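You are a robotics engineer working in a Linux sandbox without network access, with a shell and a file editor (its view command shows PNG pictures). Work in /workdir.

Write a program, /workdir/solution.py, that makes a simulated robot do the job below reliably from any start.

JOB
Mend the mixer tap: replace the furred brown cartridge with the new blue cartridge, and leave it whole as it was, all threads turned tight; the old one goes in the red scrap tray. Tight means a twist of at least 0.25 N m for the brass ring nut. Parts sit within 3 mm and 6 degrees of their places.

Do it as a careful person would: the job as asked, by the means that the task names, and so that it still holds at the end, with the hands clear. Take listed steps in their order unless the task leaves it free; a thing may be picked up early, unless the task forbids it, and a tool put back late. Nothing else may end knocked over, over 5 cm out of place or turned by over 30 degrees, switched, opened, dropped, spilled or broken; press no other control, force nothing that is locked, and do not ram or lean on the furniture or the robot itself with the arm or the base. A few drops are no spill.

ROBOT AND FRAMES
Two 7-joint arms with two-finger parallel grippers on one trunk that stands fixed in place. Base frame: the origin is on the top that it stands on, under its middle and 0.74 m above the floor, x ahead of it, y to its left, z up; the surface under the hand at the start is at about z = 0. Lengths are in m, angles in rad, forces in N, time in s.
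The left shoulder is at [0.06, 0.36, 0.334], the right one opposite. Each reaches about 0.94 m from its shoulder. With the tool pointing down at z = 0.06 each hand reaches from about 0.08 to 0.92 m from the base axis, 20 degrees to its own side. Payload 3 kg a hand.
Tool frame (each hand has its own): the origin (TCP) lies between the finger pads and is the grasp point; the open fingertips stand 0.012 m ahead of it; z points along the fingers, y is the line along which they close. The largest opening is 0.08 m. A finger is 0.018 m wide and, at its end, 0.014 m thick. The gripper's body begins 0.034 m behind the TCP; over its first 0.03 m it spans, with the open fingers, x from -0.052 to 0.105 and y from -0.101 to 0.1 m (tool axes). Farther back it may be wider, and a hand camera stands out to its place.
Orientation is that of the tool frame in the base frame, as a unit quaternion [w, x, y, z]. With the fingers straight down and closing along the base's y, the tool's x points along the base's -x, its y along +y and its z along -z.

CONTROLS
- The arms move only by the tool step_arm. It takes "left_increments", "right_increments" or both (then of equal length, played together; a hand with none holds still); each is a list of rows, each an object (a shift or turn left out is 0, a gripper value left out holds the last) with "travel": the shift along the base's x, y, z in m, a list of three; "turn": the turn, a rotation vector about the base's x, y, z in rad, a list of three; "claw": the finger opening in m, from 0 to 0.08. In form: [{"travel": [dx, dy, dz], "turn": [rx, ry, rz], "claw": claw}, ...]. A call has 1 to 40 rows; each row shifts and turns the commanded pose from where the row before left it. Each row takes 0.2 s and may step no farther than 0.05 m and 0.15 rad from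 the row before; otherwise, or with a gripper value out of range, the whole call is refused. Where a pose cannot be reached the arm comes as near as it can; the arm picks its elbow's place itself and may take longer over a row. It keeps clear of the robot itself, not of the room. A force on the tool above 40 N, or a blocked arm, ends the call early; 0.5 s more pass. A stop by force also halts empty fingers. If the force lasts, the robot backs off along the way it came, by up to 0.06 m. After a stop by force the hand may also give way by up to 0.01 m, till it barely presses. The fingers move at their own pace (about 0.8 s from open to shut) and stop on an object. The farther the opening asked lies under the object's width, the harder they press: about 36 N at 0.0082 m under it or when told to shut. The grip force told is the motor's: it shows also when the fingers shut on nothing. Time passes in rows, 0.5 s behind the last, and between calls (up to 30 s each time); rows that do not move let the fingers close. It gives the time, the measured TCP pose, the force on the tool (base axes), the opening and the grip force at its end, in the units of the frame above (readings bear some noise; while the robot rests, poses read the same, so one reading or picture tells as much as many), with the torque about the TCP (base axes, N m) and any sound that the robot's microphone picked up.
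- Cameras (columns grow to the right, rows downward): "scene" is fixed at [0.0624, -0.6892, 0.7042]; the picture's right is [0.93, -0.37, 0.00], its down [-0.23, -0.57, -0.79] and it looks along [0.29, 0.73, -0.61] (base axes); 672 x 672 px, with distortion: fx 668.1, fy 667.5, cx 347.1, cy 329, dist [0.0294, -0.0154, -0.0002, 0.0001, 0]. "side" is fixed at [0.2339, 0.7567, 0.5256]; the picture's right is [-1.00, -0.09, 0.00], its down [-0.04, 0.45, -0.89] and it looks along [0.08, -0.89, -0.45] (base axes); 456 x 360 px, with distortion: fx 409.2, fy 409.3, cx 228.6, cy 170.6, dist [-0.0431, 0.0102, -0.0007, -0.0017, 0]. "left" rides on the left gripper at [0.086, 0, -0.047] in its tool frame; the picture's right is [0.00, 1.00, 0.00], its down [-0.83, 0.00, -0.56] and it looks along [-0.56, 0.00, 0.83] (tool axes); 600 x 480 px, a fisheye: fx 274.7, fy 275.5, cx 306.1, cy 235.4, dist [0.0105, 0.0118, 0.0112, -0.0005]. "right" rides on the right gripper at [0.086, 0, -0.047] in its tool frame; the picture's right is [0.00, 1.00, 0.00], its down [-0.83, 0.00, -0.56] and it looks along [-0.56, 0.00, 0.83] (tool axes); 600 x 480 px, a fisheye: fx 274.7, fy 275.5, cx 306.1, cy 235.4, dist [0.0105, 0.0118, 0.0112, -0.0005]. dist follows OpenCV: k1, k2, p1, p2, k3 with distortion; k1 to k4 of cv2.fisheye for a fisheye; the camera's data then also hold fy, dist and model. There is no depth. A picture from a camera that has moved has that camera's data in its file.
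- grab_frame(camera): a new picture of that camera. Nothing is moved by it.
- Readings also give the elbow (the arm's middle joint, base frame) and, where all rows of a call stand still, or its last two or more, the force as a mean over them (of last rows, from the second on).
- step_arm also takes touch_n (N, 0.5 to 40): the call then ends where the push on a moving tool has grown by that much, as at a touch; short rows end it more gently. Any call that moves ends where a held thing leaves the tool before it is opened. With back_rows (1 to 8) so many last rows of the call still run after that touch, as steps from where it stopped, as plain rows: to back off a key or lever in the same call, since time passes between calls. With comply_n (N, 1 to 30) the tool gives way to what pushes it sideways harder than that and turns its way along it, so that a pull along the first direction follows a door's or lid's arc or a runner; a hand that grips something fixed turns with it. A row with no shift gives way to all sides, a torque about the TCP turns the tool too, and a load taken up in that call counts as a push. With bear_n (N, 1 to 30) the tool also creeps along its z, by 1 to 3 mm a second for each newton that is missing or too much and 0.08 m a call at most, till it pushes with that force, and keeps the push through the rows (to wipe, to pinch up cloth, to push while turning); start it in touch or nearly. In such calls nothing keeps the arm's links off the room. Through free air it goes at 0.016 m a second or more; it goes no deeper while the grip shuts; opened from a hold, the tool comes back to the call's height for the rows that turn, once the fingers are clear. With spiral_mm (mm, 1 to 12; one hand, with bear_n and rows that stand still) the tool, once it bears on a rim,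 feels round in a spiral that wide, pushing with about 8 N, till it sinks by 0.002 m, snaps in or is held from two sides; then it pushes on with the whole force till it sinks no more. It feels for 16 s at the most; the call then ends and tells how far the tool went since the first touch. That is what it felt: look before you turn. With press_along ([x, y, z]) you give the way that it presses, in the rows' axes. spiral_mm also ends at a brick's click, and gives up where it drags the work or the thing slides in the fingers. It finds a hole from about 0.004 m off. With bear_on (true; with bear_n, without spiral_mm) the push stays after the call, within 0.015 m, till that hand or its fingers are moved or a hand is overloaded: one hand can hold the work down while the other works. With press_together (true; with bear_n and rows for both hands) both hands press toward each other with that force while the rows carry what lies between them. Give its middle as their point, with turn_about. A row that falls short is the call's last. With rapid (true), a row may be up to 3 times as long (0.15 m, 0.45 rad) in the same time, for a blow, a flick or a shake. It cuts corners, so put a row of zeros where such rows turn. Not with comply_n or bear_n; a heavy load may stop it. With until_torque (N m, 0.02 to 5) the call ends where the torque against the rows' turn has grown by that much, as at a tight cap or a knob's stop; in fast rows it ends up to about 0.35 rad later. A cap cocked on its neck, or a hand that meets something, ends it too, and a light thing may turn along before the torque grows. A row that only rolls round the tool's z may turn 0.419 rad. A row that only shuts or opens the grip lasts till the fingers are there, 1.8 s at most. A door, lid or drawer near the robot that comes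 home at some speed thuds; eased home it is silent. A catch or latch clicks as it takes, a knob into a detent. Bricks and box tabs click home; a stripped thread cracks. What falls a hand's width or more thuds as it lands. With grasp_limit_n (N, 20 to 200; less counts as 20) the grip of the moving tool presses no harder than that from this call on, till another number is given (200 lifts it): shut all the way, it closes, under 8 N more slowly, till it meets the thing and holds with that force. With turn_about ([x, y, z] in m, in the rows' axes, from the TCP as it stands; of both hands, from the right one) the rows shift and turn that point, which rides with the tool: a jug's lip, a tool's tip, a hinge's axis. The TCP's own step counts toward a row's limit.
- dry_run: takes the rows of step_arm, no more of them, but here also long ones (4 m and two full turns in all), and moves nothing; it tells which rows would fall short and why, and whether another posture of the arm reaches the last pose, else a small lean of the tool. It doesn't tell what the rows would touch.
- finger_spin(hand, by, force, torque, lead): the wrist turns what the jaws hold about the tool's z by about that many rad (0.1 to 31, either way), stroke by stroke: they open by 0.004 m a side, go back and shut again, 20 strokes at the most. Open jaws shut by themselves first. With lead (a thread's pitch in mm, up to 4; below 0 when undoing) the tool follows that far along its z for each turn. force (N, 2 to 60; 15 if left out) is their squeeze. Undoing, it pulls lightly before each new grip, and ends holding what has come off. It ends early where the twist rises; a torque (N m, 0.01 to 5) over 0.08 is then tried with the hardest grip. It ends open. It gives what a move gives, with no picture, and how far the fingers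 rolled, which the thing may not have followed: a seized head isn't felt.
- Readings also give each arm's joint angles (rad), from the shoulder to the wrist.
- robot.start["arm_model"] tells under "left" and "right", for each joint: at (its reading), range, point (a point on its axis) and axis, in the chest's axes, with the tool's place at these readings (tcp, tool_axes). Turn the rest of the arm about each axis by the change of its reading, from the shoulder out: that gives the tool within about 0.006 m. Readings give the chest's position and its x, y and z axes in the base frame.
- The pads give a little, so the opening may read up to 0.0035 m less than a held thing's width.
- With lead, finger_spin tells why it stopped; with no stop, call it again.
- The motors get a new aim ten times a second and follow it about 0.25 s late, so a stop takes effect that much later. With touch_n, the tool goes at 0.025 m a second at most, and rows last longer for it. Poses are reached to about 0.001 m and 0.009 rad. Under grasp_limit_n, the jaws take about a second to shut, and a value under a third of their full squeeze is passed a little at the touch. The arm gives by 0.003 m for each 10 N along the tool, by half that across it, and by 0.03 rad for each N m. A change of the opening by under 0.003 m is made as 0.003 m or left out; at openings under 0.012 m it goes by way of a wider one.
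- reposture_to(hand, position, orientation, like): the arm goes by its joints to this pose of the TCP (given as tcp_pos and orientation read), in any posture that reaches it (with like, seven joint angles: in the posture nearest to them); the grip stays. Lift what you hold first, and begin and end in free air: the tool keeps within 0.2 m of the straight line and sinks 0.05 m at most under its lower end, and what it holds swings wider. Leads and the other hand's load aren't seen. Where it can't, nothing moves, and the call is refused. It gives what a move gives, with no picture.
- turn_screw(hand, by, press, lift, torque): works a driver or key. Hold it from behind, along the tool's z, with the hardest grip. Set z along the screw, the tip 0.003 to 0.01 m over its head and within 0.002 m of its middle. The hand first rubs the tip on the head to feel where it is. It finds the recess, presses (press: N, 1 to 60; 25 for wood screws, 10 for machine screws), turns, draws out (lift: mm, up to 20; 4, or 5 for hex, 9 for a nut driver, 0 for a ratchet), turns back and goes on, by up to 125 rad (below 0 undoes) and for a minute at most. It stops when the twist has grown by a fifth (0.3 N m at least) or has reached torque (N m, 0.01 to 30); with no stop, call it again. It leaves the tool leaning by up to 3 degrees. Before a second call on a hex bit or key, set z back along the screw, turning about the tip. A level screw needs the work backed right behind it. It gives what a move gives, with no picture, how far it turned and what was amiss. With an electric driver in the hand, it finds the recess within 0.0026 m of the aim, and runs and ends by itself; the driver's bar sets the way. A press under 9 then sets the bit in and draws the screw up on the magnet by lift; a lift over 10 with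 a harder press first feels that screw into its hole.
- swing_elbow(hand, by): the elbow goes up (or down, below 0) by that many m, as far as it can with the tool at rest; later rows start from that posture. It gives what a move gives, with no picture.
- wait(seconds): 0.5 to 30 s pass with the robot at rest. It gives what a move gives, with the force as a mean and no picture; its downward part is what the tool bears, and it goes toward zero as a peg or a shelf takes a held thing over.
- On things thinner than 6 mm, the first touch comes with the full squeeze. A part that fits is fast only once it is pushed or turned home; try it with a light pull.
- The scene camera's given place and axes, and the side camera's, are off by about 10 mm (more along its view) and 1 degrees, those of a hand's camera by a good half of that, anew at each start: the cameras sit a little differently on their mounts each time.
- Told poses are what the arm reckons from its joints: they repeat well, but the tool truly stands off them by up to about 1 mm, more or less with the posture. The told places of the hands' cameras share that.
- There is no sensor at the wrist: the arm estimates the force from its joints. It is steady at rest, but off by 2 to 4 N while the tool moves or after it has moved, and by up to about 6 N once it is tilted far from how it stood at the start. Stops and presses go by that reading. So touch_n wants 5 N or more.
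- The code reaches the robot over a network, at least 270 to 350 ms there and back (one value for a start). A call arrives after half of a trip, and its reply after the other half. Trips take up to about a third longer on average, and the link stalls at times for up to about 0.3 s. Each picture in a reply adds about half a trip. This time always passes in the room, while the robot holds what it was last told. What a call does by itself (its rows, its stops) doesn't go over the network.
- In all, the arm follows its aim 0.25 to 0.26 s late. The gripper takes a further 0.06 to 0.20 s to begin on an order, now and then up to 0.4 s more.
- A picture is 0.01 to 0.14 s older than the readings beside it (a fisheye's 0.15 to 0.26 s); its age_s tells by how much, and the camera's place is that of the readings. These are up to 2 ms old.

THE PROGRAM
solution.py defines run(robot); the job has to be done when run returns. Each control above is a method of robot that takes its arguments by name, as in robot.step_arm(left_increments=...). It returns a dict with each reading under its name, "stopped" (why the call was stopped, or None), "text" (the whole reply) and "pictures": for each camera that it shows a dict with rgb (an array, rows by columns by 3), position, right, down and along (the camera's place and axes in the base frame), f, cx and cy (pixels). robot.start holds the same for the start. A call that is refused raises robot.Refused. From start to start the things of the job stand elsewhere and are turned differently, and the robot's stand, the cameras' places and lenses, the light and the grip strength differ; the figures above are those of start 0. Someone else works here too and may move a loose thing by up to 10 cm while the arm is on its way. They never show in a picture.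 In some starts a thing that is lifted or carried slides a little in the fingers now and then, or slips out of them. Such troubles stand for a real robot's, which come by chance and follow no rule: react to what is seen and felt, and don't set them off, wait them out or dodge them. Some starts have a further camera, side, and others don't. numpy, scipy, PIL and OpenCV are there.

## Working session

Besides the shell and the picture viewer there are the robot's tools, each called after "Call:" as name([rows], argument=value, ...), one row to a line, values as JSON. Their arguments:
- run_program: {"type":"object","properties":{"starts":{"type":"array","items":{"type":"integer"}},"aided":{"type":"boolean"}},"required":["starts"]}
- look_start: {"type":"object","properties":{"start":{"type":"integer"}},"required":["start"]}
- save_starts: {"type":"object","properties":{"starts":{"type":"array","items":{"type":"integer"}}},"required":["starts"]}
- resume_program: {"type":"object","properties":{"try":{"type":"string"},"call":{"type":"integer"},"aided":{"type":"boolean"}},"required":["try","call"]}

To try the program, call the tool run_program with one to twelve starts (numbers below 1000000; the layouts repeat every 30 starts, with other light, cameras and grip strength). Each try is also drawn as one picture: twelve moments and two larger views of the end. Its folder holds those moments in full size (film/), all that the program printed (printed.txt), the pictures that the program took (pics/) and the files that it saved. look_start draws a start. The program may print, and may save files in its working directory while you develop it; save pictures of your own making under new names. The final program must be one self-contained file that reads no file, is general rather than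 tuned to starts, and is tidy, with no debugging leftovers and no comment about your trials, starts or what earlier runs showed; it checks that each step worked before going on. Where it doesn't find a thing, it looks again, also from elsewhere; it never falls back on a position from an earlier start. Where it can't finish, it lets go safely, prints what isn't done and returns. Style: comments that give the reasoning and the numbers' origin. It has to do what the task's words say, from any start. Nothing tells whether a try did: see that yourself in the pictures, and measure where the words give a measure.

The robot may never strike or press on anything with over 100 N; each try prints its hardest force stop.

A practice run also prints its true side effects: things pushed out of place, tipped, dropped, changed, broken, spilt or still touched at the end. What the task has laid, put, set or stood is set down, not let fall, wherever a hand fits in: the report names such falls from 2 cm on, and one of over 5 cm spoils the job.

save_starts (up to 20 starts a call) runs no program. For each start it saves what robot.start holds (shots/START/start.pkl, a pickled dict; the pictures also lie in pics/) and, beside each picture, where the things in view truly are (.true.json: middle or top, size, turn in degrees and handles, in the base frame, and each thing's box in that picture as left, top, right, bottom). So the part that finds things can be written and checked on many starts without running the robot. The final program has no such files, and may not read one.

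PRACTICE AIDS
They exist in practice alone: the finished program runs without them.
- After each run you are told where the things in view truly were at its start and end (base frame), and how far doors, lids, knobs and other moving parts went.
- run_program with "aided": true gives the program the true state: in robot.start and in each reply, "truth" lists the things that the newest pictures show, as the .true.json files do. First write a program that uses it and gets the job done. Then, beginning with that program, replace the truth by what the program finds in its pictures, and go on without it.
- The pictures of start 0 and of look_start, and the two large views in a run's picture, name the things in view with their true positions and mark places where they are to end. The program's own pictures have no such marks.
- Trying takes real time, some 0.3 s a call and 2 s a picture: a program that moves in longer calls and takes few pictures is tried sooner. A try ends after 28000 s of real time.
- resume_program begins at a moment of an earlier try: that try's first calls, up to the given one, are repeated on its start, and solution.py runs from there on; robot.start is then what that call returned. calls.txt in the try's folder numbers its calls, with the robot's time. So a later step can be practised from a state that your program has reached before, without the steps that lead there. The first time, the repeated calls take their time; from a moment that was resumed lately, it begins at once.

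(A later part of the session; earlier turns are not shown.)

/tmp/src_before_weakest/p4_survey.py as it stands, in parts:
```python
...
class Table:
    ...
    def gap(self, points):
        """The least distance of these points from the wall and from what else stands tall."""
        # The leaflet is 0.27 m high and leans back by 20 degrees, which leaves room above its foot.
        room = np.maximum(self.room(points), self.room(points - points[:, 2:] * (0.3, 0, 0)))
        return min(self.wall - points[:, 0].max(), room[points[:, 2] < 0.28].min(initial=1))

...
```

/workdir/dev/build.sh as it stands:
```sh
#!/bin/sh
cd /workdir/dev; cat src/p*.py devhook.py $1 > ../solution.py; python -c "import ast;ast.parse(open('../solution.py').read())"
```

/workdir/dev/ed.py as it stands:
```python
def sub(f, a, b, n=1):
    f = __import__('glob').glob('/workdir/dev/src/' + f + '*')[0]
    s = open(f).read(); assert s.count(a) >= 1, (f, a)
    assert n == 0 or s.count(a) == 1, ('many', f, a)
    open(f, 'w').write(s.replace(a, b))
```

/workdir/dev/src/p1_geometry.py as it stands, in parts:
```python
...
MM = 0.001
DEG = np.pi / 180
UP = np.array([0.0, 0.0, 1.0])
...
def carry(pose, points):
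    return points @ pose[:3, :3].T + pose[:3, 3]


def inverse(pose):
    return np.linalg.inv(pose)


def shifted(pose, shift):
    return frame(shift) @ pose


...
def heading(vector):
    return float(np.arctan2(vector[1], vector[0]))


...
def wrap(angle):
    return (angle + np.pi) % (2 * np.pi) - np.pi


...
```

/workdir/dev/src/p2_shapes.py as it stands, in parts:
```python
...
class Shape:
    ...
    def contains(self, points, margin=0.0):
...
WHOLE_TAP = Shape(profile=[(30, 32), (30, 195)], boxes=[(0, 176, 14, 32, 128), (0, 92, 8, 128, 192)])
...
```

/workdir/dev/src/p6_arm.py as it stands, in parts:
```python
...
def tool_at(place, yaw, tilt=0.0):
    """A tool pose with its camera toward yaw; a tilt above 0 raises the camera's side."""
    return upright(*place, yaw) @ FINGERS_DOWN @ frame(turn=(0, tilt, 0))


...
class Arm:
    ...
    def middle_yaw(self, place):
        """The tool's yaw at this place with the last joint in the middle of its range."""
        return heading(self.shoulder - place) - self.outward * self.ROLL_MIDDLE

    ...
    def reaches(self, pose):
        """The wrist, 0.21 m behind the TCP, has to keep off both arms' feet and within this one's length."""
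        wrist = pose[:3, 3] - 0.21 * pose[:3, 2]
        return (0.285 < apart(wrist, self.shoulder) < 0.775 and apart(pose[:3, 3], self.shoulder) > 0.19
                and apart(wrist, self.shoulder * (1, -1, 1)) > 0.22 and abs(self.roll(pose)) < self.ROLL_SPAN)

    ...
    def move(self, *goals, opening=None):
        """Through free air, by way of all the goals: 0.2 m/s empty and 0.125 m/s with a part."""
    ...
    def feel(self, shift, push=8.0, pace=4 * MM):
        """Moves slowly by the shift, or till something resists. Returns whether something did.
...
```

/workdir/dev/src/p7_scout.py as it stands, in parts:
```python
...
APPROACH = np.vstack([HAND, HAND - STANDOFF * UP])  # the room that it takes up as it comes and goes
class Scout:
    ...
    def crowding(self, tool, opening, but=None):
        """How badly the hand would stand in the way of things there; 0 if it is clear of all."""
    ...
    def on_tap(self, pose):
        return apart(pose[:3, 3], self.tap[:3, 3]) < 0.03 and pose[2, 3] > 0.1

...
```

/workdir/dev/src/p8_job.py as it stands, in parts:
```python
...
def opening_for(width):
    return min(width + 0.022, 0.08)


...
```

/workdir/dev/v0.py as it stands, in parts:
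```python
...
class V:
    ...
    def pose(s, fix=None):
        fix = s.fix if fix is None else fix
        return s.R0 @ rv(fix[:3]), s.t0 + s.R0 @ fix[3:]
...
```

View /tmp/a.png

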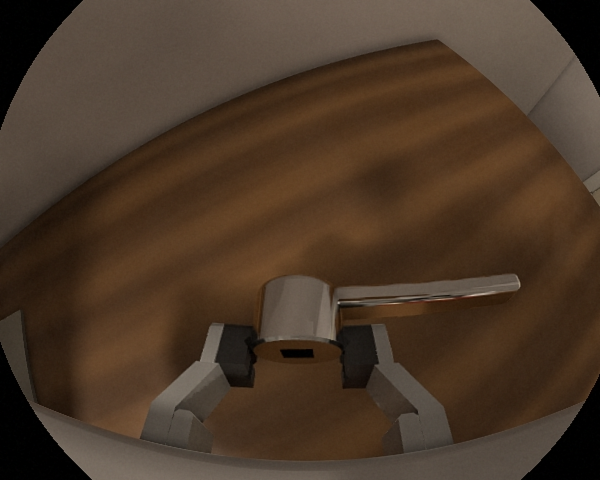

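```bash
cd /workdir/runs; for s in 48 47 43; do echo "=== $s"; grep -E "^#" 027_start$s/log.txt | grep -E "grasp|placing|TROUBLE|DROP|examine|cheapest|candidates" | sed 's/np.float64//g; s/array//g' | cut -c1-190 | awk '/DROP/{buf=""} {buf=buf "\n" $0} END{print buf}' | head -13; done; grep -B4 "TROUBLE the hand met" 027_start47/log.txt | cut -c1-220; grep -B4 "TROUBLE a pose was" 027_start4[38]/log.txt | cut -c1-320
```

```text
=== 48

# DROP lever
# TROUBLE injected
# examine lever 4 0.03 at [ 0.23  -0.003  0.187] tilt 14 ERR [-140.1  -40.   157.8] dyaw -118.8 truetilt 159
# candidates lever [((0.1), ([0.331, 0.03 , 0.007])), ((0.14), ([0.3  , 0.006, 0.043])), ((0.13), ([ 0.316, -0.032,  0.044])), ((0.16), ([0.443, 0.011, 0.012]))]
# candidates lever [((0.08), ([0.441, 0.009, 0.006])), ((0.1), ([0.457, 0.011, 0.014])), ((0.06), ([0.445, 0.029, 0.012])), ((0.06), ([ 0.475, -0.005,  0.017]))]
# examine lever 2 0.1 at [0.457 0.011 0.014] tilt 98 ERR [ 86.7 -26.1 -15.3] dyaw -25.3 truetilt 159
# candidates lever [((0.11), ([0.307, 0.032, 0.039])), ((0.04), ([0.303, 0.014, 0.043])), ((0.03), ([0.293, 0.029, 0.043])), ((0.13), ([ 0.316, -0.007,  0.039]))]
# examine lever 4 0.13 at [ 0.316 -0.007  0.039] tilt 179 ERR [-54.2 -44.1   9.7] dyaw -165.5 truetilt 159
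# candidates lever [((0.21), ([0.384, 0.046, 0.011])), ((0.09), ([ 0.289, -0.015,  0.043])), ((0.11), ([ 0.309, -0.039,  0.048])), ((0.11), ([0.364, 0.036, 0.012]))]
# candidates lever [((0.09), ([0.366, 0.033, 0.011])), ((0.06), ([0.365, 0.037, 0.012])), ((0.04), ([0.395, 0.05 , 0.014])), ((0.08), ([0.368, 0.032, 0.014]))]
# examine lever 4 0.09 at [0.366 0.033 0.011] tilt 11 ERR [ -3.6  -3.9 -17.6] dyaw 1.9 truetilt 159
# candidates lever [((0.06), ([ 0.323, -0.093,  0.04 ])), ((0.03), ([ 0.314, -0.068,  0.044])), ((0.05), ([ 0.262, -0.004,  0.045])), ((0.01), ([ 0.313, -0.008,  0.043]))]
=== 47

# DROP lever
# TROUBLE injected
# examine lever 4 0.02 at [ 0.222 -0.08   0.201] tilt 11 ERR [-60.8  62.2 156.2] dyaw 40.5 truetilt 179
# candidates lever [((0.27), ([ 0.28 , -0.142,  0.044])), ((0.16), ([ 0.272, -0.149,  0.044])), ((0.17), ([ 0.258, -0.156,  0.043])), ((0.31), ([ 0.283, -0.141,  0.045]))]
# candidates lever [((0.11), ([ 0.283, -0.144,  0.045])), ((0.09), ([ 0.29 , -0.148,  0.048])), ((0.05), ([ 0.28 , -0.139,  0.043])), ((0.12), ([ 0.284, -0.142,  0.05 ]))]
# examine lever 3 0.12 at [ 0.284 -0.142  0.05 ] tilt 179 ERR [ 1.1 -0.1  5.3] dyaw 2.0 truetilt 179
# candidates lever [((0.18), ([ 0.283, -0.144,  0.042])), ((0.16), ([ 0.277, -0.138,  0.042])), ((0.14), ([ 0.287, -0.15 ,  0.045])), ((0.25), ([ 0.281, -0.139,  0.043]))]
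# examine lever 1 0.25 at [ 0.281 -0.139  0.043] tilt 178 ERR [-2.3  3.1 -2.2] dyaw 3.4 truetilt 179
# cheapest 24.64 tilt 35
# grasp 0.032 skew 143
# TROUBLE the hand met something on its way
# candidates lever [((0.25), ([ 0.28 , -0.141,  0.043])), ((0.16), ([ 0.281, -0.143,  0.044])), ((0.01), ([ 0.249, -0.129,  0.045])), ((0.31), ([ 0.282, -0.139,  0.046]))]
=== 43

# DROP dome
# TROUBLE injected
# examine dome 4 0.08 at [0.372 0.037 0.149] tilt 9 ERR [  5.5  10.  -20.4]  truetilt 36
# candidates dome [((0.15), ([ 0.455, -0.01 ,  0.024])), ((0.19), ([0.426, 0.007, 0.059])), ((0.19), ([ 0.416, -0.003,  0.057]))]
# candidates dome [((0.02), ([ 0.405, -0.025,  0.061])), ((0.04), ([0.433, 0.023, 0.055])), ((0.02), ([0.422, 0.009, 0.049]))]
# examine dome 4 0.04 at [0.433 0.023 0.055] tilt 93 ERR [  67.2   -4.1 -114.2]  truetilt 36
# candidates dome [((0.02), ([0.446, 0.019, 0.055])), ((0.03), ([ 0.432, -0.007,  0.06 ])), ((0.01), ([0.424, 0.016, 0.057]))]
# examine dome 4 0.03 at [ 0.432 -0.007  0.06 ] tilt 92 ERR [  65.6  -33.5 -108.7]  truetilt 36
# candidates dome [((0.09), ([ 0.273, -0.014,  0.05 ])), ((0.18), ([ 0.472, -0.019,  0.029])), ((0.11), ([0.473, 0.015, 0.024]))]
# candidates dome [((0.03), ([ 0.479, -0.027,  0.025])), ((0.02), ([0.457, 0.01 , 0.03 ])), ((0.02), ([ 0.475, -0.031,  0.023]))]
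# examine dome 4 0.03 at [ 0.479 -0.027  0.025] tilt 2 ERR [ 113.4  -53.6 -144. ]  truetilt 36
# candidates dome [((0.11), ([0.458, 0.05 , 0.025])), ((0.21), ([ 0.311, -0.083,  0.063])), ((0.12), ([ 0.256, -0.02 ,  0.058]))]
# cheapest 24.64 tilt 35
# grasp 0.032 skew 143
[208.1] r p=[ 0.3106 -0.1668  0.2734] yaw=-63.9 lean=[ 0.  -0.2] F=[0.5 1.3 0.4] Tz=0.03 w=0.0800 g=0 j7=-1.72 
[210.9] r p=[ 0.2305 -0.1355  0.1649] yaw=-52.7 lean=[-28.8 -21.7] F=[-0.8 -0.4  0.3] Tz=0.38 w=0.0540 g=0 j7=-1.28 stops so far: 1, the hardest at 40 N | stopped in row 10 (right hand): the force on the tool passed its 
# TROUBLE the hand met something on its way
027_start43/log.txt-[715.7] r p=[ 0.3142 -0.2219  0.1244] yaw=129.8 lean=[-0.   0.3] F=[ 2.  -0.6 -0.7] Tz=0.32 w=0.0800 g=0 j7=1.83 
027_start43/log.txt-@ 092_examine-look_round_dome
027_start43/log.txt-[718.2] r p=[ 0.314  -0.2224  0.2504] yaw=129.9 lean=[0.  0.1] F=[ 0.7  0.1 -0.6] Tz=0.07 w=0.0800 g=0 j7=1.81 
027_start43/log.txt-[723.0] r p=[ 0.3453 -0.3044  0.2152] yaw=-90.2 lean=[0.2 0.1] F=[ 0.8 -0.5  0.2] Tz=0.24 w=0.0800 g=0 j7=-0.55 right hand out of reach, approached as far as the arm can: row 20 (row 20: the arm would meet the robot's body; short by 0.027 m and 0.0 rad)
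027_start43/log.txt:# TROUBLE a pose was out of reach
--
027_start48/log.txt-# candidates lever [(np.float64(0.09), array([0.249, 0.279, 0.011])), (np.float64(0.07), array([0.249, 0.271, 0.009])), (np.float64(0.1), array([0.28 , 0.269, 0.012])), (np.float64(0.08), array([0.25 , 0.279, 0.011]))]
027_start48/log.txt-# examine lever 2 0.1 at [0.28  0.269 0.012] tilt 97 ERR [-89.7 231.8 -17.5] dyaw -15.4 truetilt 159
027_start48/log.txt-[947.1] r p=[0.3156 0.2572 0.25  ] yaw=-19.0 lean=[-0.  0.] F=[ 0.5  0.7 -2.6] Tz=0.02 w=0.0798 g=0 j7=-1.87 
027_start48/log.txt-[952.5] r p=[0.2272 0.1967 0.2279] yaw=167.5 lean=[-0.  -0.2] F=[ 0.1  2.7 -0.7] Tz=-0.03 w=0.0798 g=0 j7=1.02 right hand out of reach, approached as far as the arm can: row 23 (row 23: the arm would meet the other arm; short by 0.011 m and 0.0 rad)
027_start48/log.txt:# TROUBLE a pose was out of reach
```

```bash
cd /workdir/dev; python - <<'EOF'
from ed import sub
sub('p8','''        tool = pose @ inverse(self.held)
        self.arm.move(shifted(tool, 0.025 * UP))
        if not self.arm.feel(-0.04 * UP, push=7) or self.arm.place[2] > tool[2, 3] + 0.012:
''','''        planned, tool = tool[2, 3], pose @ inverse(self.held)
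        low, high = sorted((planned, tool[2, 3]))  # it may have slid or only seem to, so feel for both heights
        self.arm.move(shifted(tool, (high + 0.025 - tool[2, 3]) * UP))
        if not self.arm.feel((low - high - 0.04) * UP, push=7) or self.arm.place[2] > high + 0.012:
''')
sub('p8','''                if pose[2, 2] < 0.7:  # the next grip has the camera toward its head, and the wrist has to reach that
                    cost += 2 * max(abs(wrap(heading(pose[:3, 2]) - self.arm.middle_yaw(spot))) - np.pi / 2, 0)
''','''                if pose[2, 2] < 0.7:  # the next grip leans toward its head, and needs room and reach for that
                    after = tool_at(spot + 0.02 * UP, heading(pose[:3, 2]), -20 * DEG)
                    cost += 3 * self.crowding(after, opening_for(part.width)) + 3 * (not self.arm.reaches(after))
''')
sub('p7','''        """The first of these tool poses that the arm can get to without touching wall or leaflet, or None."""
        refused = []
        for tool in filter(self.arm.reaches, tools):
            if self.table is not None and self.table.gap(carry(tool, APPROACH)) < 5 * MM:
                continue
''','''        """The first of these tool poses that the arm can safely get to, or None."""
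        refused = []
        for tool in filter(self.is_safe, filter(self.arm.reaches, tools)):
''')
sub('p7','''    def first_possible(self''','''    def is_safe(self, tool):
        """Whether the hand gets there without meeting the wall, the leaflet or the tap."""
        if self.table is None:
            return True
        swept = carry(tool, APPROACH)
        return self.table.gap(swept) > 5 * MM and (
            self.on_tap(tool) or not WHOLE_TAP.contains(carry(inverse(self.tap), swept), 3 * MM).any())

    def first_possible(self''')
EOF
./build.sh d5.py
```

```text
(no output)
```

Call:
run_program(starts=[60,62,63,64,65,66,67,68,69,70,71,77], aided=true)

```text
start 60: the program ran to its end; ended at 2017 s after 1106 calls; force stops 0; side effects: none; picture: runs/028_start60/film.png
truly, at the start (base frame, m): spare mixer tap middle [0.251, -0.028, 0.069], turned -116.0 degrees; blue cartridge middle [0.246, 0.225, 0.039], turned -90.0 degrees; chrome dome middle [0.275, 0.021, 0.143], turned -116.0 degrees; chrome lever middle [0.258, -0.013, 0.18], turned -116.0 degrees; tap scrap top [0.246, -0.278, 0.004], turned -70.0 degrees; mixer tap leaflet middle [0.512, 0.168, 0.133], turned -84.0 degrees; white spares tray middle [0.248, 0.225, 0.007], turned -90.0 degrees
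truly, at the end (base frame, m): spare mixer tap middle [0.251, -0.028, 0.069], turned -116.0 degrees; blue cartridge middle [0.246, 0.225, 0.039], turned -90.0 degrees; brass ring nut middle [0.5, -0.19, 0.014], turned -112.0 degrees; chrome dome middle [0.41, -0.34, 0.023], turned -120.0 degrees; chrome lever middle [0.356, -0.211, 0.008], turned 150.0 degrees; furred brown cartridge middle [0.291, 0.021, 0.157], turned -93.0 degrees; tap scrap top [0.246, -0.278, 0.004], turned -70.0 degrees; red scrap tray middle [0.246, -0.278, 0.013], turned -70.0 degrees; mixer tap leaflet middle [0.512, 0.168, 0.133], turned -84.0 degrees; folded teal t-shirt middle [0.083, 0.771, 0.03], turned -89.0 degrees; folded teal t-shirt middle [0.089, 0.776, 0.01], turned -91.0 degrees; wooden linen tray middle [0.408, 0.815, 0.015], turned -90.0 degrees
Setback: the part slipped out of the fingers.
Setback: there is no place to look from.
Setback: there is no place to look from.
Setback: there is no place to look from.
Giving up: picture cap. Not done: put the old cartridge in the red tray; fit the new cartridge; screw the ring nut tight; fit the dome; fit the lever; see that the old cartridge is still in the tray.

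start 62: the program ran to its end; ended at 587 s after 355 calls; force stops 0; side effects: none; picture: runs/028_start62/film.png
truly, at the start (base frame, m): spare mixer tap middle [0.3, 0.083, 0.069], turned -123.0 degrees; blue cartridge middle [0.346, 0.325, 0.039], turned -90.0 degrees; chrome dome middle [0.33, 0.129, 0.143], turned -123.0 degrees; chrome lever middle [0.309, 0.097, 0.18], turned -123.0 degrees; tap scrap top [0.373, -0.157, 0.004], turned -74.0 degrees; mixer tap leaflet middle [0.578, 0.217, 0.133], turned -86.0 degrees; white spares tray middle [0.348, 0.325, 0.007], turned -90.0 degrees; red scrap tray middle [0.373, -0.157, 0.013], turned -74.0 degrees
truly, at the end (base frame, m): spare mixer tap middle [0.3, 0.083, 0.069], turned -123.0 degrees; blue cartridge middle [0.329, 0.13, 0.147], turned -123.0 degrees; chrome dome middle [0.33, 0.129, 0.143], turned -73.0 degrees; chrome lever middle [0.309, 0.097, 0.18], turned -123.0 degrees; furred brown cartridge middle [0.374, -0.16, 0.039], turned 0.0 degrees; tap scrap top [0.373, -0.157, 0.004], turned -74.0 degrees; red scrap tray middle [0.373, -0.157, 0.013], turned -74.0 degrees; folded teal t-shirt middle [0.183, 0.871, 0.03], turned -89.0 degrees; folded teal t-shirt middle [0.189, 0.876, 0.01], turned -91.0 degrees
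The tap is mended.

start 63: the program ran to its end; ended at 612 s after 390 calls; force stops 1, the hardest at 40 N; side effects: none; picture: runs/028_start63/film.png
truly, at the start (base frame, m): spare mixer tap middle [0.32, -0.04, 0.069], turned -102.0 degrees; blue cartridge middle [0.346, 0.225, 0.039], turned -90.0 degrees; chrome dome middle [0.331, 0.013, 0.143], turned -102.0 degrees; chrome lever middle [0.323, -0.024, 0.18], turned -102.0 degrees; tap scrap top [0.358, -0.288, 0.004], turned -125.0 degrees; mixer tap leaflet middle [0.589, 0.159, 0.133], turned -100.0 degrees
truly, at the end (base frame, m): spare mixer tap middle [0.32, -0.04, 0.069], turned -102.0 degrees; blue cartridge middle [0.33, 0.013, 0.147], turned -102.0 degrees; chrome dome middle [0.331, 0.013, 0.143], turned -82.0 degrees; chrome lever middle [0.324, -0.024, 0.18], turned -102.0 degrees; furred brown cartridge middle [0.36, -0.29, 0.039], turned 32.0 degrees; tap scrap top [0.358, -0.288, 0.004], turned -125.0 degrees; red scrap tray middle [0.358, -0.288, 0.013], turned -125.0 degrees; folded teal t-shirt middle [0.183, 0.771, 0.03], turned -89.0 degrees; folded teal t-shirt middle [0.189, 0.776, 0.01], turned -91.0 degrees
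The tap is mended.

start 64: the program ran to its end; ended at 599 s after 370 calls; force stops 0; side effects: none; picture: runs/028_start64/film.png
truly, at the start (base frame, m): spare mixer tap middle [0.38, 0.012, 0.069], turned -79.0 degrees; blue cartridge middle [0.346, 0.225, 0.039], turned -90.0 degrees; chrome dome middle [0.37, 0.066, 0.143], turned -79.0 degrees; chrome lever middle [0.377, 0.028, 0.18], turned -79.0 degrees; tap scrap top [0.362, -0.266, 0.004], turned -96.0 degrees; mixer tap leaflet middle [0.613, 0.21, 0.133], turned -85.0 degrees; red scrap tray middle [0.362, -0.266, 0.013], turned -96.0 degrees
truly, at the end (base frame, m): spare mixer tap middle [0.38, 0.012, 0.069], turned -79.0 degrees; blue cartridge middle [0.369, 0.065, 0.147], turned -79.0 degrees; chrome dome middle [0.37, 0.066, 0.143], turned -86.0 degrees; chrome lever middle [0.377, 0.028, 0.18], turned -79.0 degrees; furred brown cartridge middle [0.361, -0.269, 0.039], turned -60.0 degrees; tap scrap top [0.362, -0.266, 0.004], turned -96.0 degrees; red scrap tray middle [0.362, -0.266, 0.013], turned -96.0 degrees; folded teal t-shirt middle [0.183, 0.771, 0.03], turned -89.0 degrees; folded teal t-shirt middle [0.189, 0.776, 0.01], turned -91.0 degrees
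The tap is mended.

start 65: the program ran to its end; ended at 1290 s after 691 calls; force stops 1, the hardest at 40 N; side effects: none; picture: runs/028_start65/film.png
truly, at the start (base frame, m): spare mixer tap middle [0.279, 0.046, 0.069], turned -107.0 degrees; blue cartridge middle [0.246, 0.275, 0.039], turned -90.0 degrees; chrome dome middle [0.295, 0.098, 0.143], turned -107.0 degrees; chrome lever middle [0.284, 0.062, 0.18], turned -107.0 degrees; tap scrap top [0.317, -0.225, 0.004], turned -116.0 degrees; mixer tap leaflet middle [0.517, 0.247, 0.133], turned -93.0 degrees
truly, at the end (base frame, m): spare mixer tap middle [0.279, 0.046, 0.069], turned -107.0 degrees; blue cartridge middle [0.294, 0.099, 0.147], turned -107.0 degrees; chrome dome middle [0.295, 0.098, 0.143], turned -77.0 degrees; chrome lever middle [0.284, 0.062, 0.18], turned -107.0 degrees; furred brown cartridge middle [0.319, -0.227, 0.039], turned 31.0 degrees; tap scrap top [0.317, -0.225, 0.004], turned -116.0 degrees; red scrap tray middle [0.317, -0.225, 0.013], turned -116.0 degrees; folded teal t-shirt middle [0.083, 0.821, 0.03], turned -89.0 degrees; folded teal t-shirt middle [0.089, 0.826, 0.01], turned -91.0 degrees; wooden linen tray middle [0.408, 0.865, 0.015], turned -90.0 degrees
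Setback: the part slipped out of the fingers.
Setback: the fingers met something at the ring nut.
Setback: the fingers shut to 66 mm, not to 50 mm.
Setback: the fingers met something at the ring nut.
Setback: the ring nut is no longer where it was.
Setback: the part slipped out of the fingers.
The tap is mended.

start 66: the program ran to its end; ended at 623 s after 381 calls; force stops 0; side effects: none; picture: runs/028_start66/film.png
truly, at the start (base frame, m): spare mixer tap middle [0.271, -0.087, 0.069], turned -104.0 degrees; blue cartridge middle [0.246, 0.125, 0.039], turned -90.0 degrees; chrome dome middle [0.284, -0.034, 0.143], turned -104.0 degrees; chrome lever middle [0.275, -0.071, 0.18], turned -104.0 degrees; tap scrap top [0.317, -0.309, 0.004], turned -93.0 degrees; mixer tap leaflet middle [0.517, 0.1, 0.133], turned -87.0 degrees
truly, at the end (base frame, m): spare mixer tap middle [0.271, -0.087, 0.069], turned -104.0 degrees; blue cartridge middle [0.283, -0.034, 0.147], turned -104.0 degrees; chrome dome middle [0.284, -0.034, 0.143], turned -81.0 degrees; chrome lever middle [0.275, -0.071, 0.18], turned -104.0 degrees; furred brown cartridge middle [0.32, -0.311, 0.039], turned 31.0 degrees; tap scrap top [0.317, -0.309, 0.004], turned -93.0 degrees; red scrap tray middle [0.317, -0.309, 0.013], turned -93.0 degrees
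Setback: the ring nut is no longer where it was.
The tap is mended.

start 67: the program ran to its end; ended at 351 s after 218 calls; force stops 0; side effects: none; picture: runs/028_start67/film.png
truly, at the start (base frame, m): spare mixer tap middle [0.302, -0.021, 0.069], turned -80.0 degrees; blue cartridge middle [0.346, 0.225, 0.039], turned -90.0 degrees; chrome dome middle [0.293, 0.033, 0.143], turned -80.0 degrees; chrome lever middle [0.3, -0.005, 0.18], turned -80.0 degrees; tap scrap top [0.331, -0.267, 0.004], turned -90.0 degrees; mixer tap leaflet middle [0.609, 0.216, 0.133], turned -86.0 degrees
truly, at the end (base frame, m): spare mixer tap middle [0.302, -0.021, 0.069], turned -80.0 degrees; blue cartridge middle [0.346, 0.225, 0.039], turned -90.0 degrees; brass ring nut middle [0.293, 0.033, 0.142], turned -80.0 degrees; chrome dome middle [0.293, 0.032, 0.144], turned -129.0 degrees; chrome lever middle [0.44, -0.169, 0.008], turned 165.0 degrees; furred brown cartridge middle [0.291, 0.032, 0.147], turned -80.0 degrees; tap scrap top [0.331, -0.267, 0.004], turned -90.0 degrees; white spares tray middle [0.348, 0.225, 0.007], turned -90.0 degrees; red scrap tray middle [0.331, -0.267, 0.013], turned -90.0 degrees; mixer tap leaflet middle [0.609, 0.216, 0.133], turned -86.0 degrees; folded teal t-shirt middle [0.189, 0.776, 0.01], turned -91.0 degrees
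Setback: the fingers shut to 56 mm, not to 50 mm.
Setback: the fingers shut to 56 mm, not to 50 mm.
Setback: the fingers shut to 56 mm, not to 50 mm.
Setback: the fingers shut to 56 mm, not to 50 mm.
Setback: the fingers shut to 56 mm, not to 50 mm.
Setback: the fingers shut to 56 mm, not to 50 mm.
Setback: the fingers shut to 56 mm, not to 50 mm.
Setback: the fingers shut to 56 mm, not to 50 mm.
Giving up: trying again has not helped. Not done: unscrew the ring nut; put the old cartridge in the red tray; fit the new cartridge; screw the ring nut tight; fit the dome; fit the lever; see that the old cartridge is still in the tray.

start 68: the program ran to its end; ended at 611 s after 366 calls; force stops 0; side effects: none; picture: runs/028_start68/film.png
truly, at the start (base frame, m): spare mixer tap middle [0.288, -0.1, 0.069], turned -120.0 degrees; blue cartridge middle [0.346, 0.125, 0.039], turned -90.0 degrees; chrome dome middle [0.315, -0.052, 0.143], turned -120.0 degrees; chrome lever middle [0.296, -0.085, 0.18], turned -120.0 degrees; tap scrap top [0.363, -0.351, 0.004], turned -106.0 degrees; mixer tap leaflet middle [0.581, 0.127, 0.133], turned -97.0 degrees; white spares tray middle [0.348, 0.125, 0.007], turned -90.0 degrees; red scrap tray middle [0.363, -0.351, 0.013], turned -106.0 degrees
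truly, at the end (base frame, m): spare mixer tap middle [0.288, -0.1, 0.069], turned -120.0 degrees; blue cartridge middle [0.314, -0.052, 0.147], turned -120.0 degrees; chrome dome middle [0.315, -0.052, 0.143], turned -85.0 degrees; chrome lever middle [0.296, -0.086, 0.18], turned -120.0 degrees; furred brown cartridge middle [0.364, -0.353, 0.039], turned 32.0 degrees; tap scrap top [0.363, -0.351, 0.004], turned -106.0 degrees; red scrap tray middle [0.363, -0.351, 0.013], turned -106.0 degrees; folded teal t-shirt middle [0.183, 0.671, 0.03], turned -89.0 degrees
The tap is mended.

start 69: the program ran to its end; ended at 631 s after 388 calls; force stops 0; side effects: none; picture: runs/028_start69/film.png
truly, at the start (base frame, m): spare mixer tap middle [0.32, -0.027, 0.069], turned -93.0 degrees; blue cartridge middle [0.346, 0.225, 0.039], turned -90.0 degrees; chrome dome middle [0.323, 0.027, 0.143], turned -93.0 degrees; chrome lever middle [0.321, -0.01, 0.18], turned -93.0 degrees; tap scrap top [0.332, -0.267, 0.004], turned -70.0 degrees; mixer tap leaflet middle [0.594, 0.229, 0.133], turned -93.0 degrees; red scrap tray middle [0.332, -0.267, 0.013], turned -70.0 degrees
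truly, at the end (base frame, m): spare mixer tap middle [0.32, -0.027, 0.069], turned -93.0 degrees; blue cartridge middle [0.321, 0.027, 0.147], turned -93.0 degrees; chrome dome middle [0.323, 0.028, 0.143], turned -79.0 degrees; chrome lever middle [0.321, -0.01, 0.18], turned -93.0 degrees; furred brown cartridge middle [0.331, -0.268, 0.039], turned -90.0 degrees; tap scrap top [0.332, -0.267, 0.004], turned -70.0 degrees; red scrap tray middle [0.332, -0.267, 0.013], turned -70.0 degrees; folded teal t-shirt middle [0.183, 0.771, 0.03], turned -89.0 degrees; folded teal t-shirt middle [0.189, 0.776, 0.01], turned -91.0 degrees
Setback: the ring nut is no longer where it was.
The tap is mended.

start 70: the program ran to its end; ended at 900 s after 517 calls; force stops 0; side effects: none; picture: runs/028_start70/film.png
truly, at the start (base frame, m): spare mixer tap middle [0.249, -0.044, 0.069], turned -135.0 degrees; blue cartridge middle [0.296, 0.175, 0.039], turned -90.0 degrees; chrome dome middle [0.288, -0.005, 0.143], turned -135.0 degrees; chrome lever middle [0.261, -0.032, 0.18], turned -135.0 degrees; tap scrap top [0.335, -0.28, 0.004], turned -77.0 degrees; mixer tap leaflet middle [0.55, 0.148, 0.133], turned -82.0 degrees
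truly, at the end (base frame, m): spare mixer tap middle [0.249, -0.044, 0.069], turned -135.0 degrees; blue cartridge middle [0.287, -0.004, 0.147], turned -135.0 degrees; chrome dome middle [0.288, -0.005, 0.143], turned 121.0 degrees; chrome lever middle [0.261, -0.032, 0.18], turned -135.0 degrees; furred brown cartridge middle [0.335, -0.282, 0.039], turned 0.0 degrees; tap scrap top [0.334, -0.279, 0.004], turned -77.0 degrees; red scrap tray middle [0.334, -0.279, 0.013], turned -77.0 degrees; folded teal t-shirt middle [0.133, 0.721, 0.03], turned -89.0 degrees
Setback: the part slipped out of the fingers.
The tap is mended.

start 71: the program ran to its end; ended at 653 s after 396 calls; force stops 1, the hardest at 41 N; side effects: none; picture: runs/028_start71/film.png
truly, at the start (base frame, m): spare mixer tap middle [0.427, -0.03, 0.069], turned -91.0 degrees; blue cartridge middle [0.346, 0.225, 0.039], turned -90.0 degrees; chrome dome middle [0.427, 0.025, 0.143], turned -91.0 degrees; chrome lever middle [0.427, -0.013, 0.18], turned -91.0 degrees; tap scrap top [0.368, -0.266, 0.004], turned -97.0 degrees; mixer tap leaflet middle [0.633, 0.194, 0.133], turned -89.0 degrees
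truly, at the end (base frame, m): spare mixer tap middle [0.426, -0.03, 0.069], turned -91.0 degrees; blue cartridge middle [0.426, 0.025, 0.147], turned -90.0 degrees; chrome dome middle [0.427, 0.025, 0.143], turned -97.0 degrees; chrome lever middle [0.428, -0.014, 0.18], turned -90.0 degrees; furred brown cartridge middle [0.367, -0.268, 0.039], turned -60.0 degrees; tap scrap top [0.368, -0.266, 0.004], turned -97.0 degrees; red scrap tray middle [0.368, -0.266, 0.013], turned -97.0 degrees; folded teal t-shirt middle [0.183, 0.771, 0.03], turned -89.0 degrees; folded teal t-shirt middle [0.189, 0.776, 0.01], turned -91.0 degrees
Setback: the part slipped out of the fingers.
The tap is mended.

start 77: the program ran to its end; ended at 652 s after 391 calls; force stops 0; side effects: none; picture: runs/028_start77/film.png
truly, at the start (base frame, m): spare mixer tap middle [0.272, -0.124, 0.069], turned -16.0 degrees; blue cartridge middle [0.296, 0.125, 0.039], turned -90.0 degrees; chrome dome middle [0.22, -0.11, 0.143], turned -16.0 degrees; chrome lever middle [0.256, -0.12, 0.18], turned -16.0 degrees; tap scrap top [0.349, -0.411, 0.004], turned -117.0 degrees; mixer tap leaflet middle [0.551, 0.093, 0.133], turned -84.0 degrees; red scrap tray middle [0.349, -0.411, 0.013], turned -117.0 degrees
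truly, at the end (base frame, m): spare mixer tap middle [0.272, -0.124, 0.069], turned -16.0 degrees; blue cartridge middle [0.219, -0.111, 0.147], turned -16.0 degrees; chrome dome middle [0.22, -0.11, 0.143], turned -80.0 degrees; chrome lever middle [0.256, -0.119, 0.18], turned -15.0 degrees; furred brown cartridge middle [0.349, -0.414, 0.039], turned -31.0 degrees; tap scrap top [0.349, -0.411, 0.004], turned -117.0 degrees; red scrap tray middle [0.349, -0.411, 0.013], turned -117.0 degrees
Setback: the part slipped out of the fingers.
The tap is mended.
```

```bash
cd /workdir/runs; for s in 60 65 70 71 77; do echo == $s; grep -B3 -A0 "TROUBLE the part slipped" 028_start$s/log.txt | cut -c1-200;  grep -A60 "TROUBLE the part slipped" 028_start$s/log.txt | grep "^# examine" | head -3 | cut -c1-150; done
```

```text
== 60
[261.9] r p=[0.2749 0.0215 0.1534] yaw=33.9 lean=[ 12.2 -18.3] F=[-0.6  0.3  0.3] Tz=0.06 w=0.0337 g=41 j7=-2.20 
[264.2] r p=[0.2746 0.0212 0.1849] yaw=33.9 lean=[ 12.1 -18.4] F=[-0.6  0.7 -1.9] Tz=-0.40 w=0.0337 g=41 j7=-2.40 
[266.1] r p=[0.2747 0.0216 0.2493] yaw=33.9 lean=[ 12.3 -18.3] F=[-0.8  0.3 -0.5] Tz=-0.25 w=0.0000 g=30 j7=-2.62 stopped in row 3 (right hand): the held thing left the tool; the commanded pose is now
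# TROUBLE the part slipped out of the fingers
# examine old cartridge 4 0.05 at [0.273 0.029 0.146] tilt 16 ERR [-18.3   8.2 -11.7] dyaw -51.8 truetilt 80
# examine old cartridge 4 0.05 at [0.209 0.027 0.047] tilt 91 ERR [ -81.4    6.  -109.4] dyaw 10.0 truetilt 80
# examine old cartridge 4 0.04 at [0.319 0.057 0.052] tilt 90 ERR [  28.2   36.1 -105.2] dyaw 61.5 truetilt 80
== 65
[374.2] r p=[ 0.3798 -0.3805  0.0224] yaw=180.0 lean=[ 0.  -0.1] F=[-0.5 -0.8  1.5] Tz=-0.10 w=0.0496 g=33 j7=0.07 
[375.7] r p=[ 0.38   -0.3806  0.0728] yaw=180.0 lean=[ 0.  -0.1] F=[ 0.5 -0.7 -0.1] Tz=-0.15 w=0.0496 g=33 j7=-0.04 
[377.6] r p=[ 0.3795 -0.3803  0.1926] yaw=180.0 lean=[ 0.  -0.6] F=[2.6 2.  0.8] Tz=-0.10 w=0.0068 g=0 j7=-0.17 heard: thud | stopped in row 6 (right hand): the held thing left the tool; the commanded
# TROUBLE the part slipped out of the fingers
--
[1130.2] r p=[ 0.4507 -0.2994  0.0317] yaw=-179.8 lean=[0.1 0.1] F=[1.2 0.1 0. ] Tz=-0.14 w=0.0563 g=33 j7=1.11 stops so far: 1, the hardest at 40 N
[1131.5] r p=[ 0.4502 -0.2992  0.0816] yaw=-179.8 lean=[-0.   0.1] F=[ 2.   0.  -0.6] Tz=-0.04 w=0.0568 g=0 j7=1.07 stops so far: 1, the hardest at 40 N
[1132.3] r p=[ 0.4504 -0.2992  0.0882] yaw=-179.8 lean=[-0.   0.1] F=[ 1.5 -1.2  1.1] Tz=-0.03 w=0.0000 g=26 j7=1.07 stops so far: 1, the hardest at 40 N | stopped in row 1 (right hand): the held thin
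# TROUBLE the part slipped out of the fingers
# examine ring nut 1 0.43 at [ 0.37  -0.489  0.008] tilt 178 ERR [-0.2 -1.7 -5.5]  truetilt 180
# examine ring nut 1 0.48 at [ 0.37  -0.487  0.012] tilt 178 ERR [-0.4 -0.4 -1.7]  truetilt 180
# examine ring nut 1 0.41 at [ 0.37  -0.489  0.009] tilt 178 ERR [ 1.  -1.9 -5.4]  truetilt 180
== 70
[498.5] r p=[ 0.4704 -0.3696  0.0319] yaw=-180.0 lean=[-0.1 -0.1] F=[ 2.7 -3.  -0.4] Tz=-0.10 w=0.0563 g=34 j7=0.56 head pan, tilt: [-0.192, 1.168]
[499.8] r p=[ 0.4709 -0.3701  0.0824] yaw=-180.0 lean=[-0.1 -0.1] F=[ 0.2  0.8 -2.6] Tz=0.08 w=0.0569 g=0 j7=0.33 head pan, tilt: [-0.192, 1.168]
[500.5] r p=[ 0.4715 -0.37    0.0887] yaw=-180.0 lean=[-0.1 -0.2] F=[ 0.  -0.2  0.2] Tz=0.13 w=0.0000 g=26 j7=0.30 head pan, tilt: [-0.192, 1.168] | stopped in row 1 (right hand): the held thing left 
# TROUBLE the part slipped out of the fingers
# examine dome 4 0.42 at [ 0.452 -0.474  0.022] tilt 180 ERR [ 0.5 -0.1 -1.2]  truetilt 180
== 71
[486.4] r p=[ 0.55   -0.2507  0.0318] yaw=180.0 lean=[ 0. -0.] F=[ 0.7 -0.6 -2.3] Tz=0.05 w=0.0801 g=0 j7=-0.45 head pan, tilt: [-0.134, 1.028]
[488.3] r p=[ 0.55   -0.2507  0.0319] yaw=180.0 lean=[ 0.  -0.1] F=[ 0.7 -0.5 -2.2] Tz=0.04 w=0.0560 g=38 j7=-0.45 head pan, tilt: [-0.134, 1.028]
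[489.9] r p=[ 0.55   -0.2511  0.082 ] yaw=-179.9 lean=[ 0.  -0.1] F=[-0.6  0.9 -1.6] Tz=-0.11 w=0.0220 g=0 j7=-0.36 head pan, tilt: [-0.134, 1.028] | stopped in row 3 (right hand): the held thing left
# TROUBLE the part slipped out of the fingers
# examine dome 4 0.37 at [ 0.556 -0.225  0.022] tilt 0 ERR [-0.7  0.7 -0.9]  truetilt 0
== 77
@ 017_park-set_down_dome
# held dome 0.1 at [ 0.512 -0.428  0.049] tilt 1 ERR [15.7  5.1 25.6]  truetilt 0
[150.0] r p=[ 0.4993 -0.4293  0.0673] yaw=179.9 lean=[0.2 0.1] F=[ 0.7 -1.2 -0.7] Tz=0.02 w=0.0000 g=30 j7=0.26 stopped in row 1 (right hand): the held thing left the tool; the commanded pose is now t
# TROUBLE the part slipped out of the fingers
# examine dome 4 0.38 at [ 0.496 -0.433  0.022] tilt 1 ERR [ 0.3  0.3 -0.8]  truetilt 0
```

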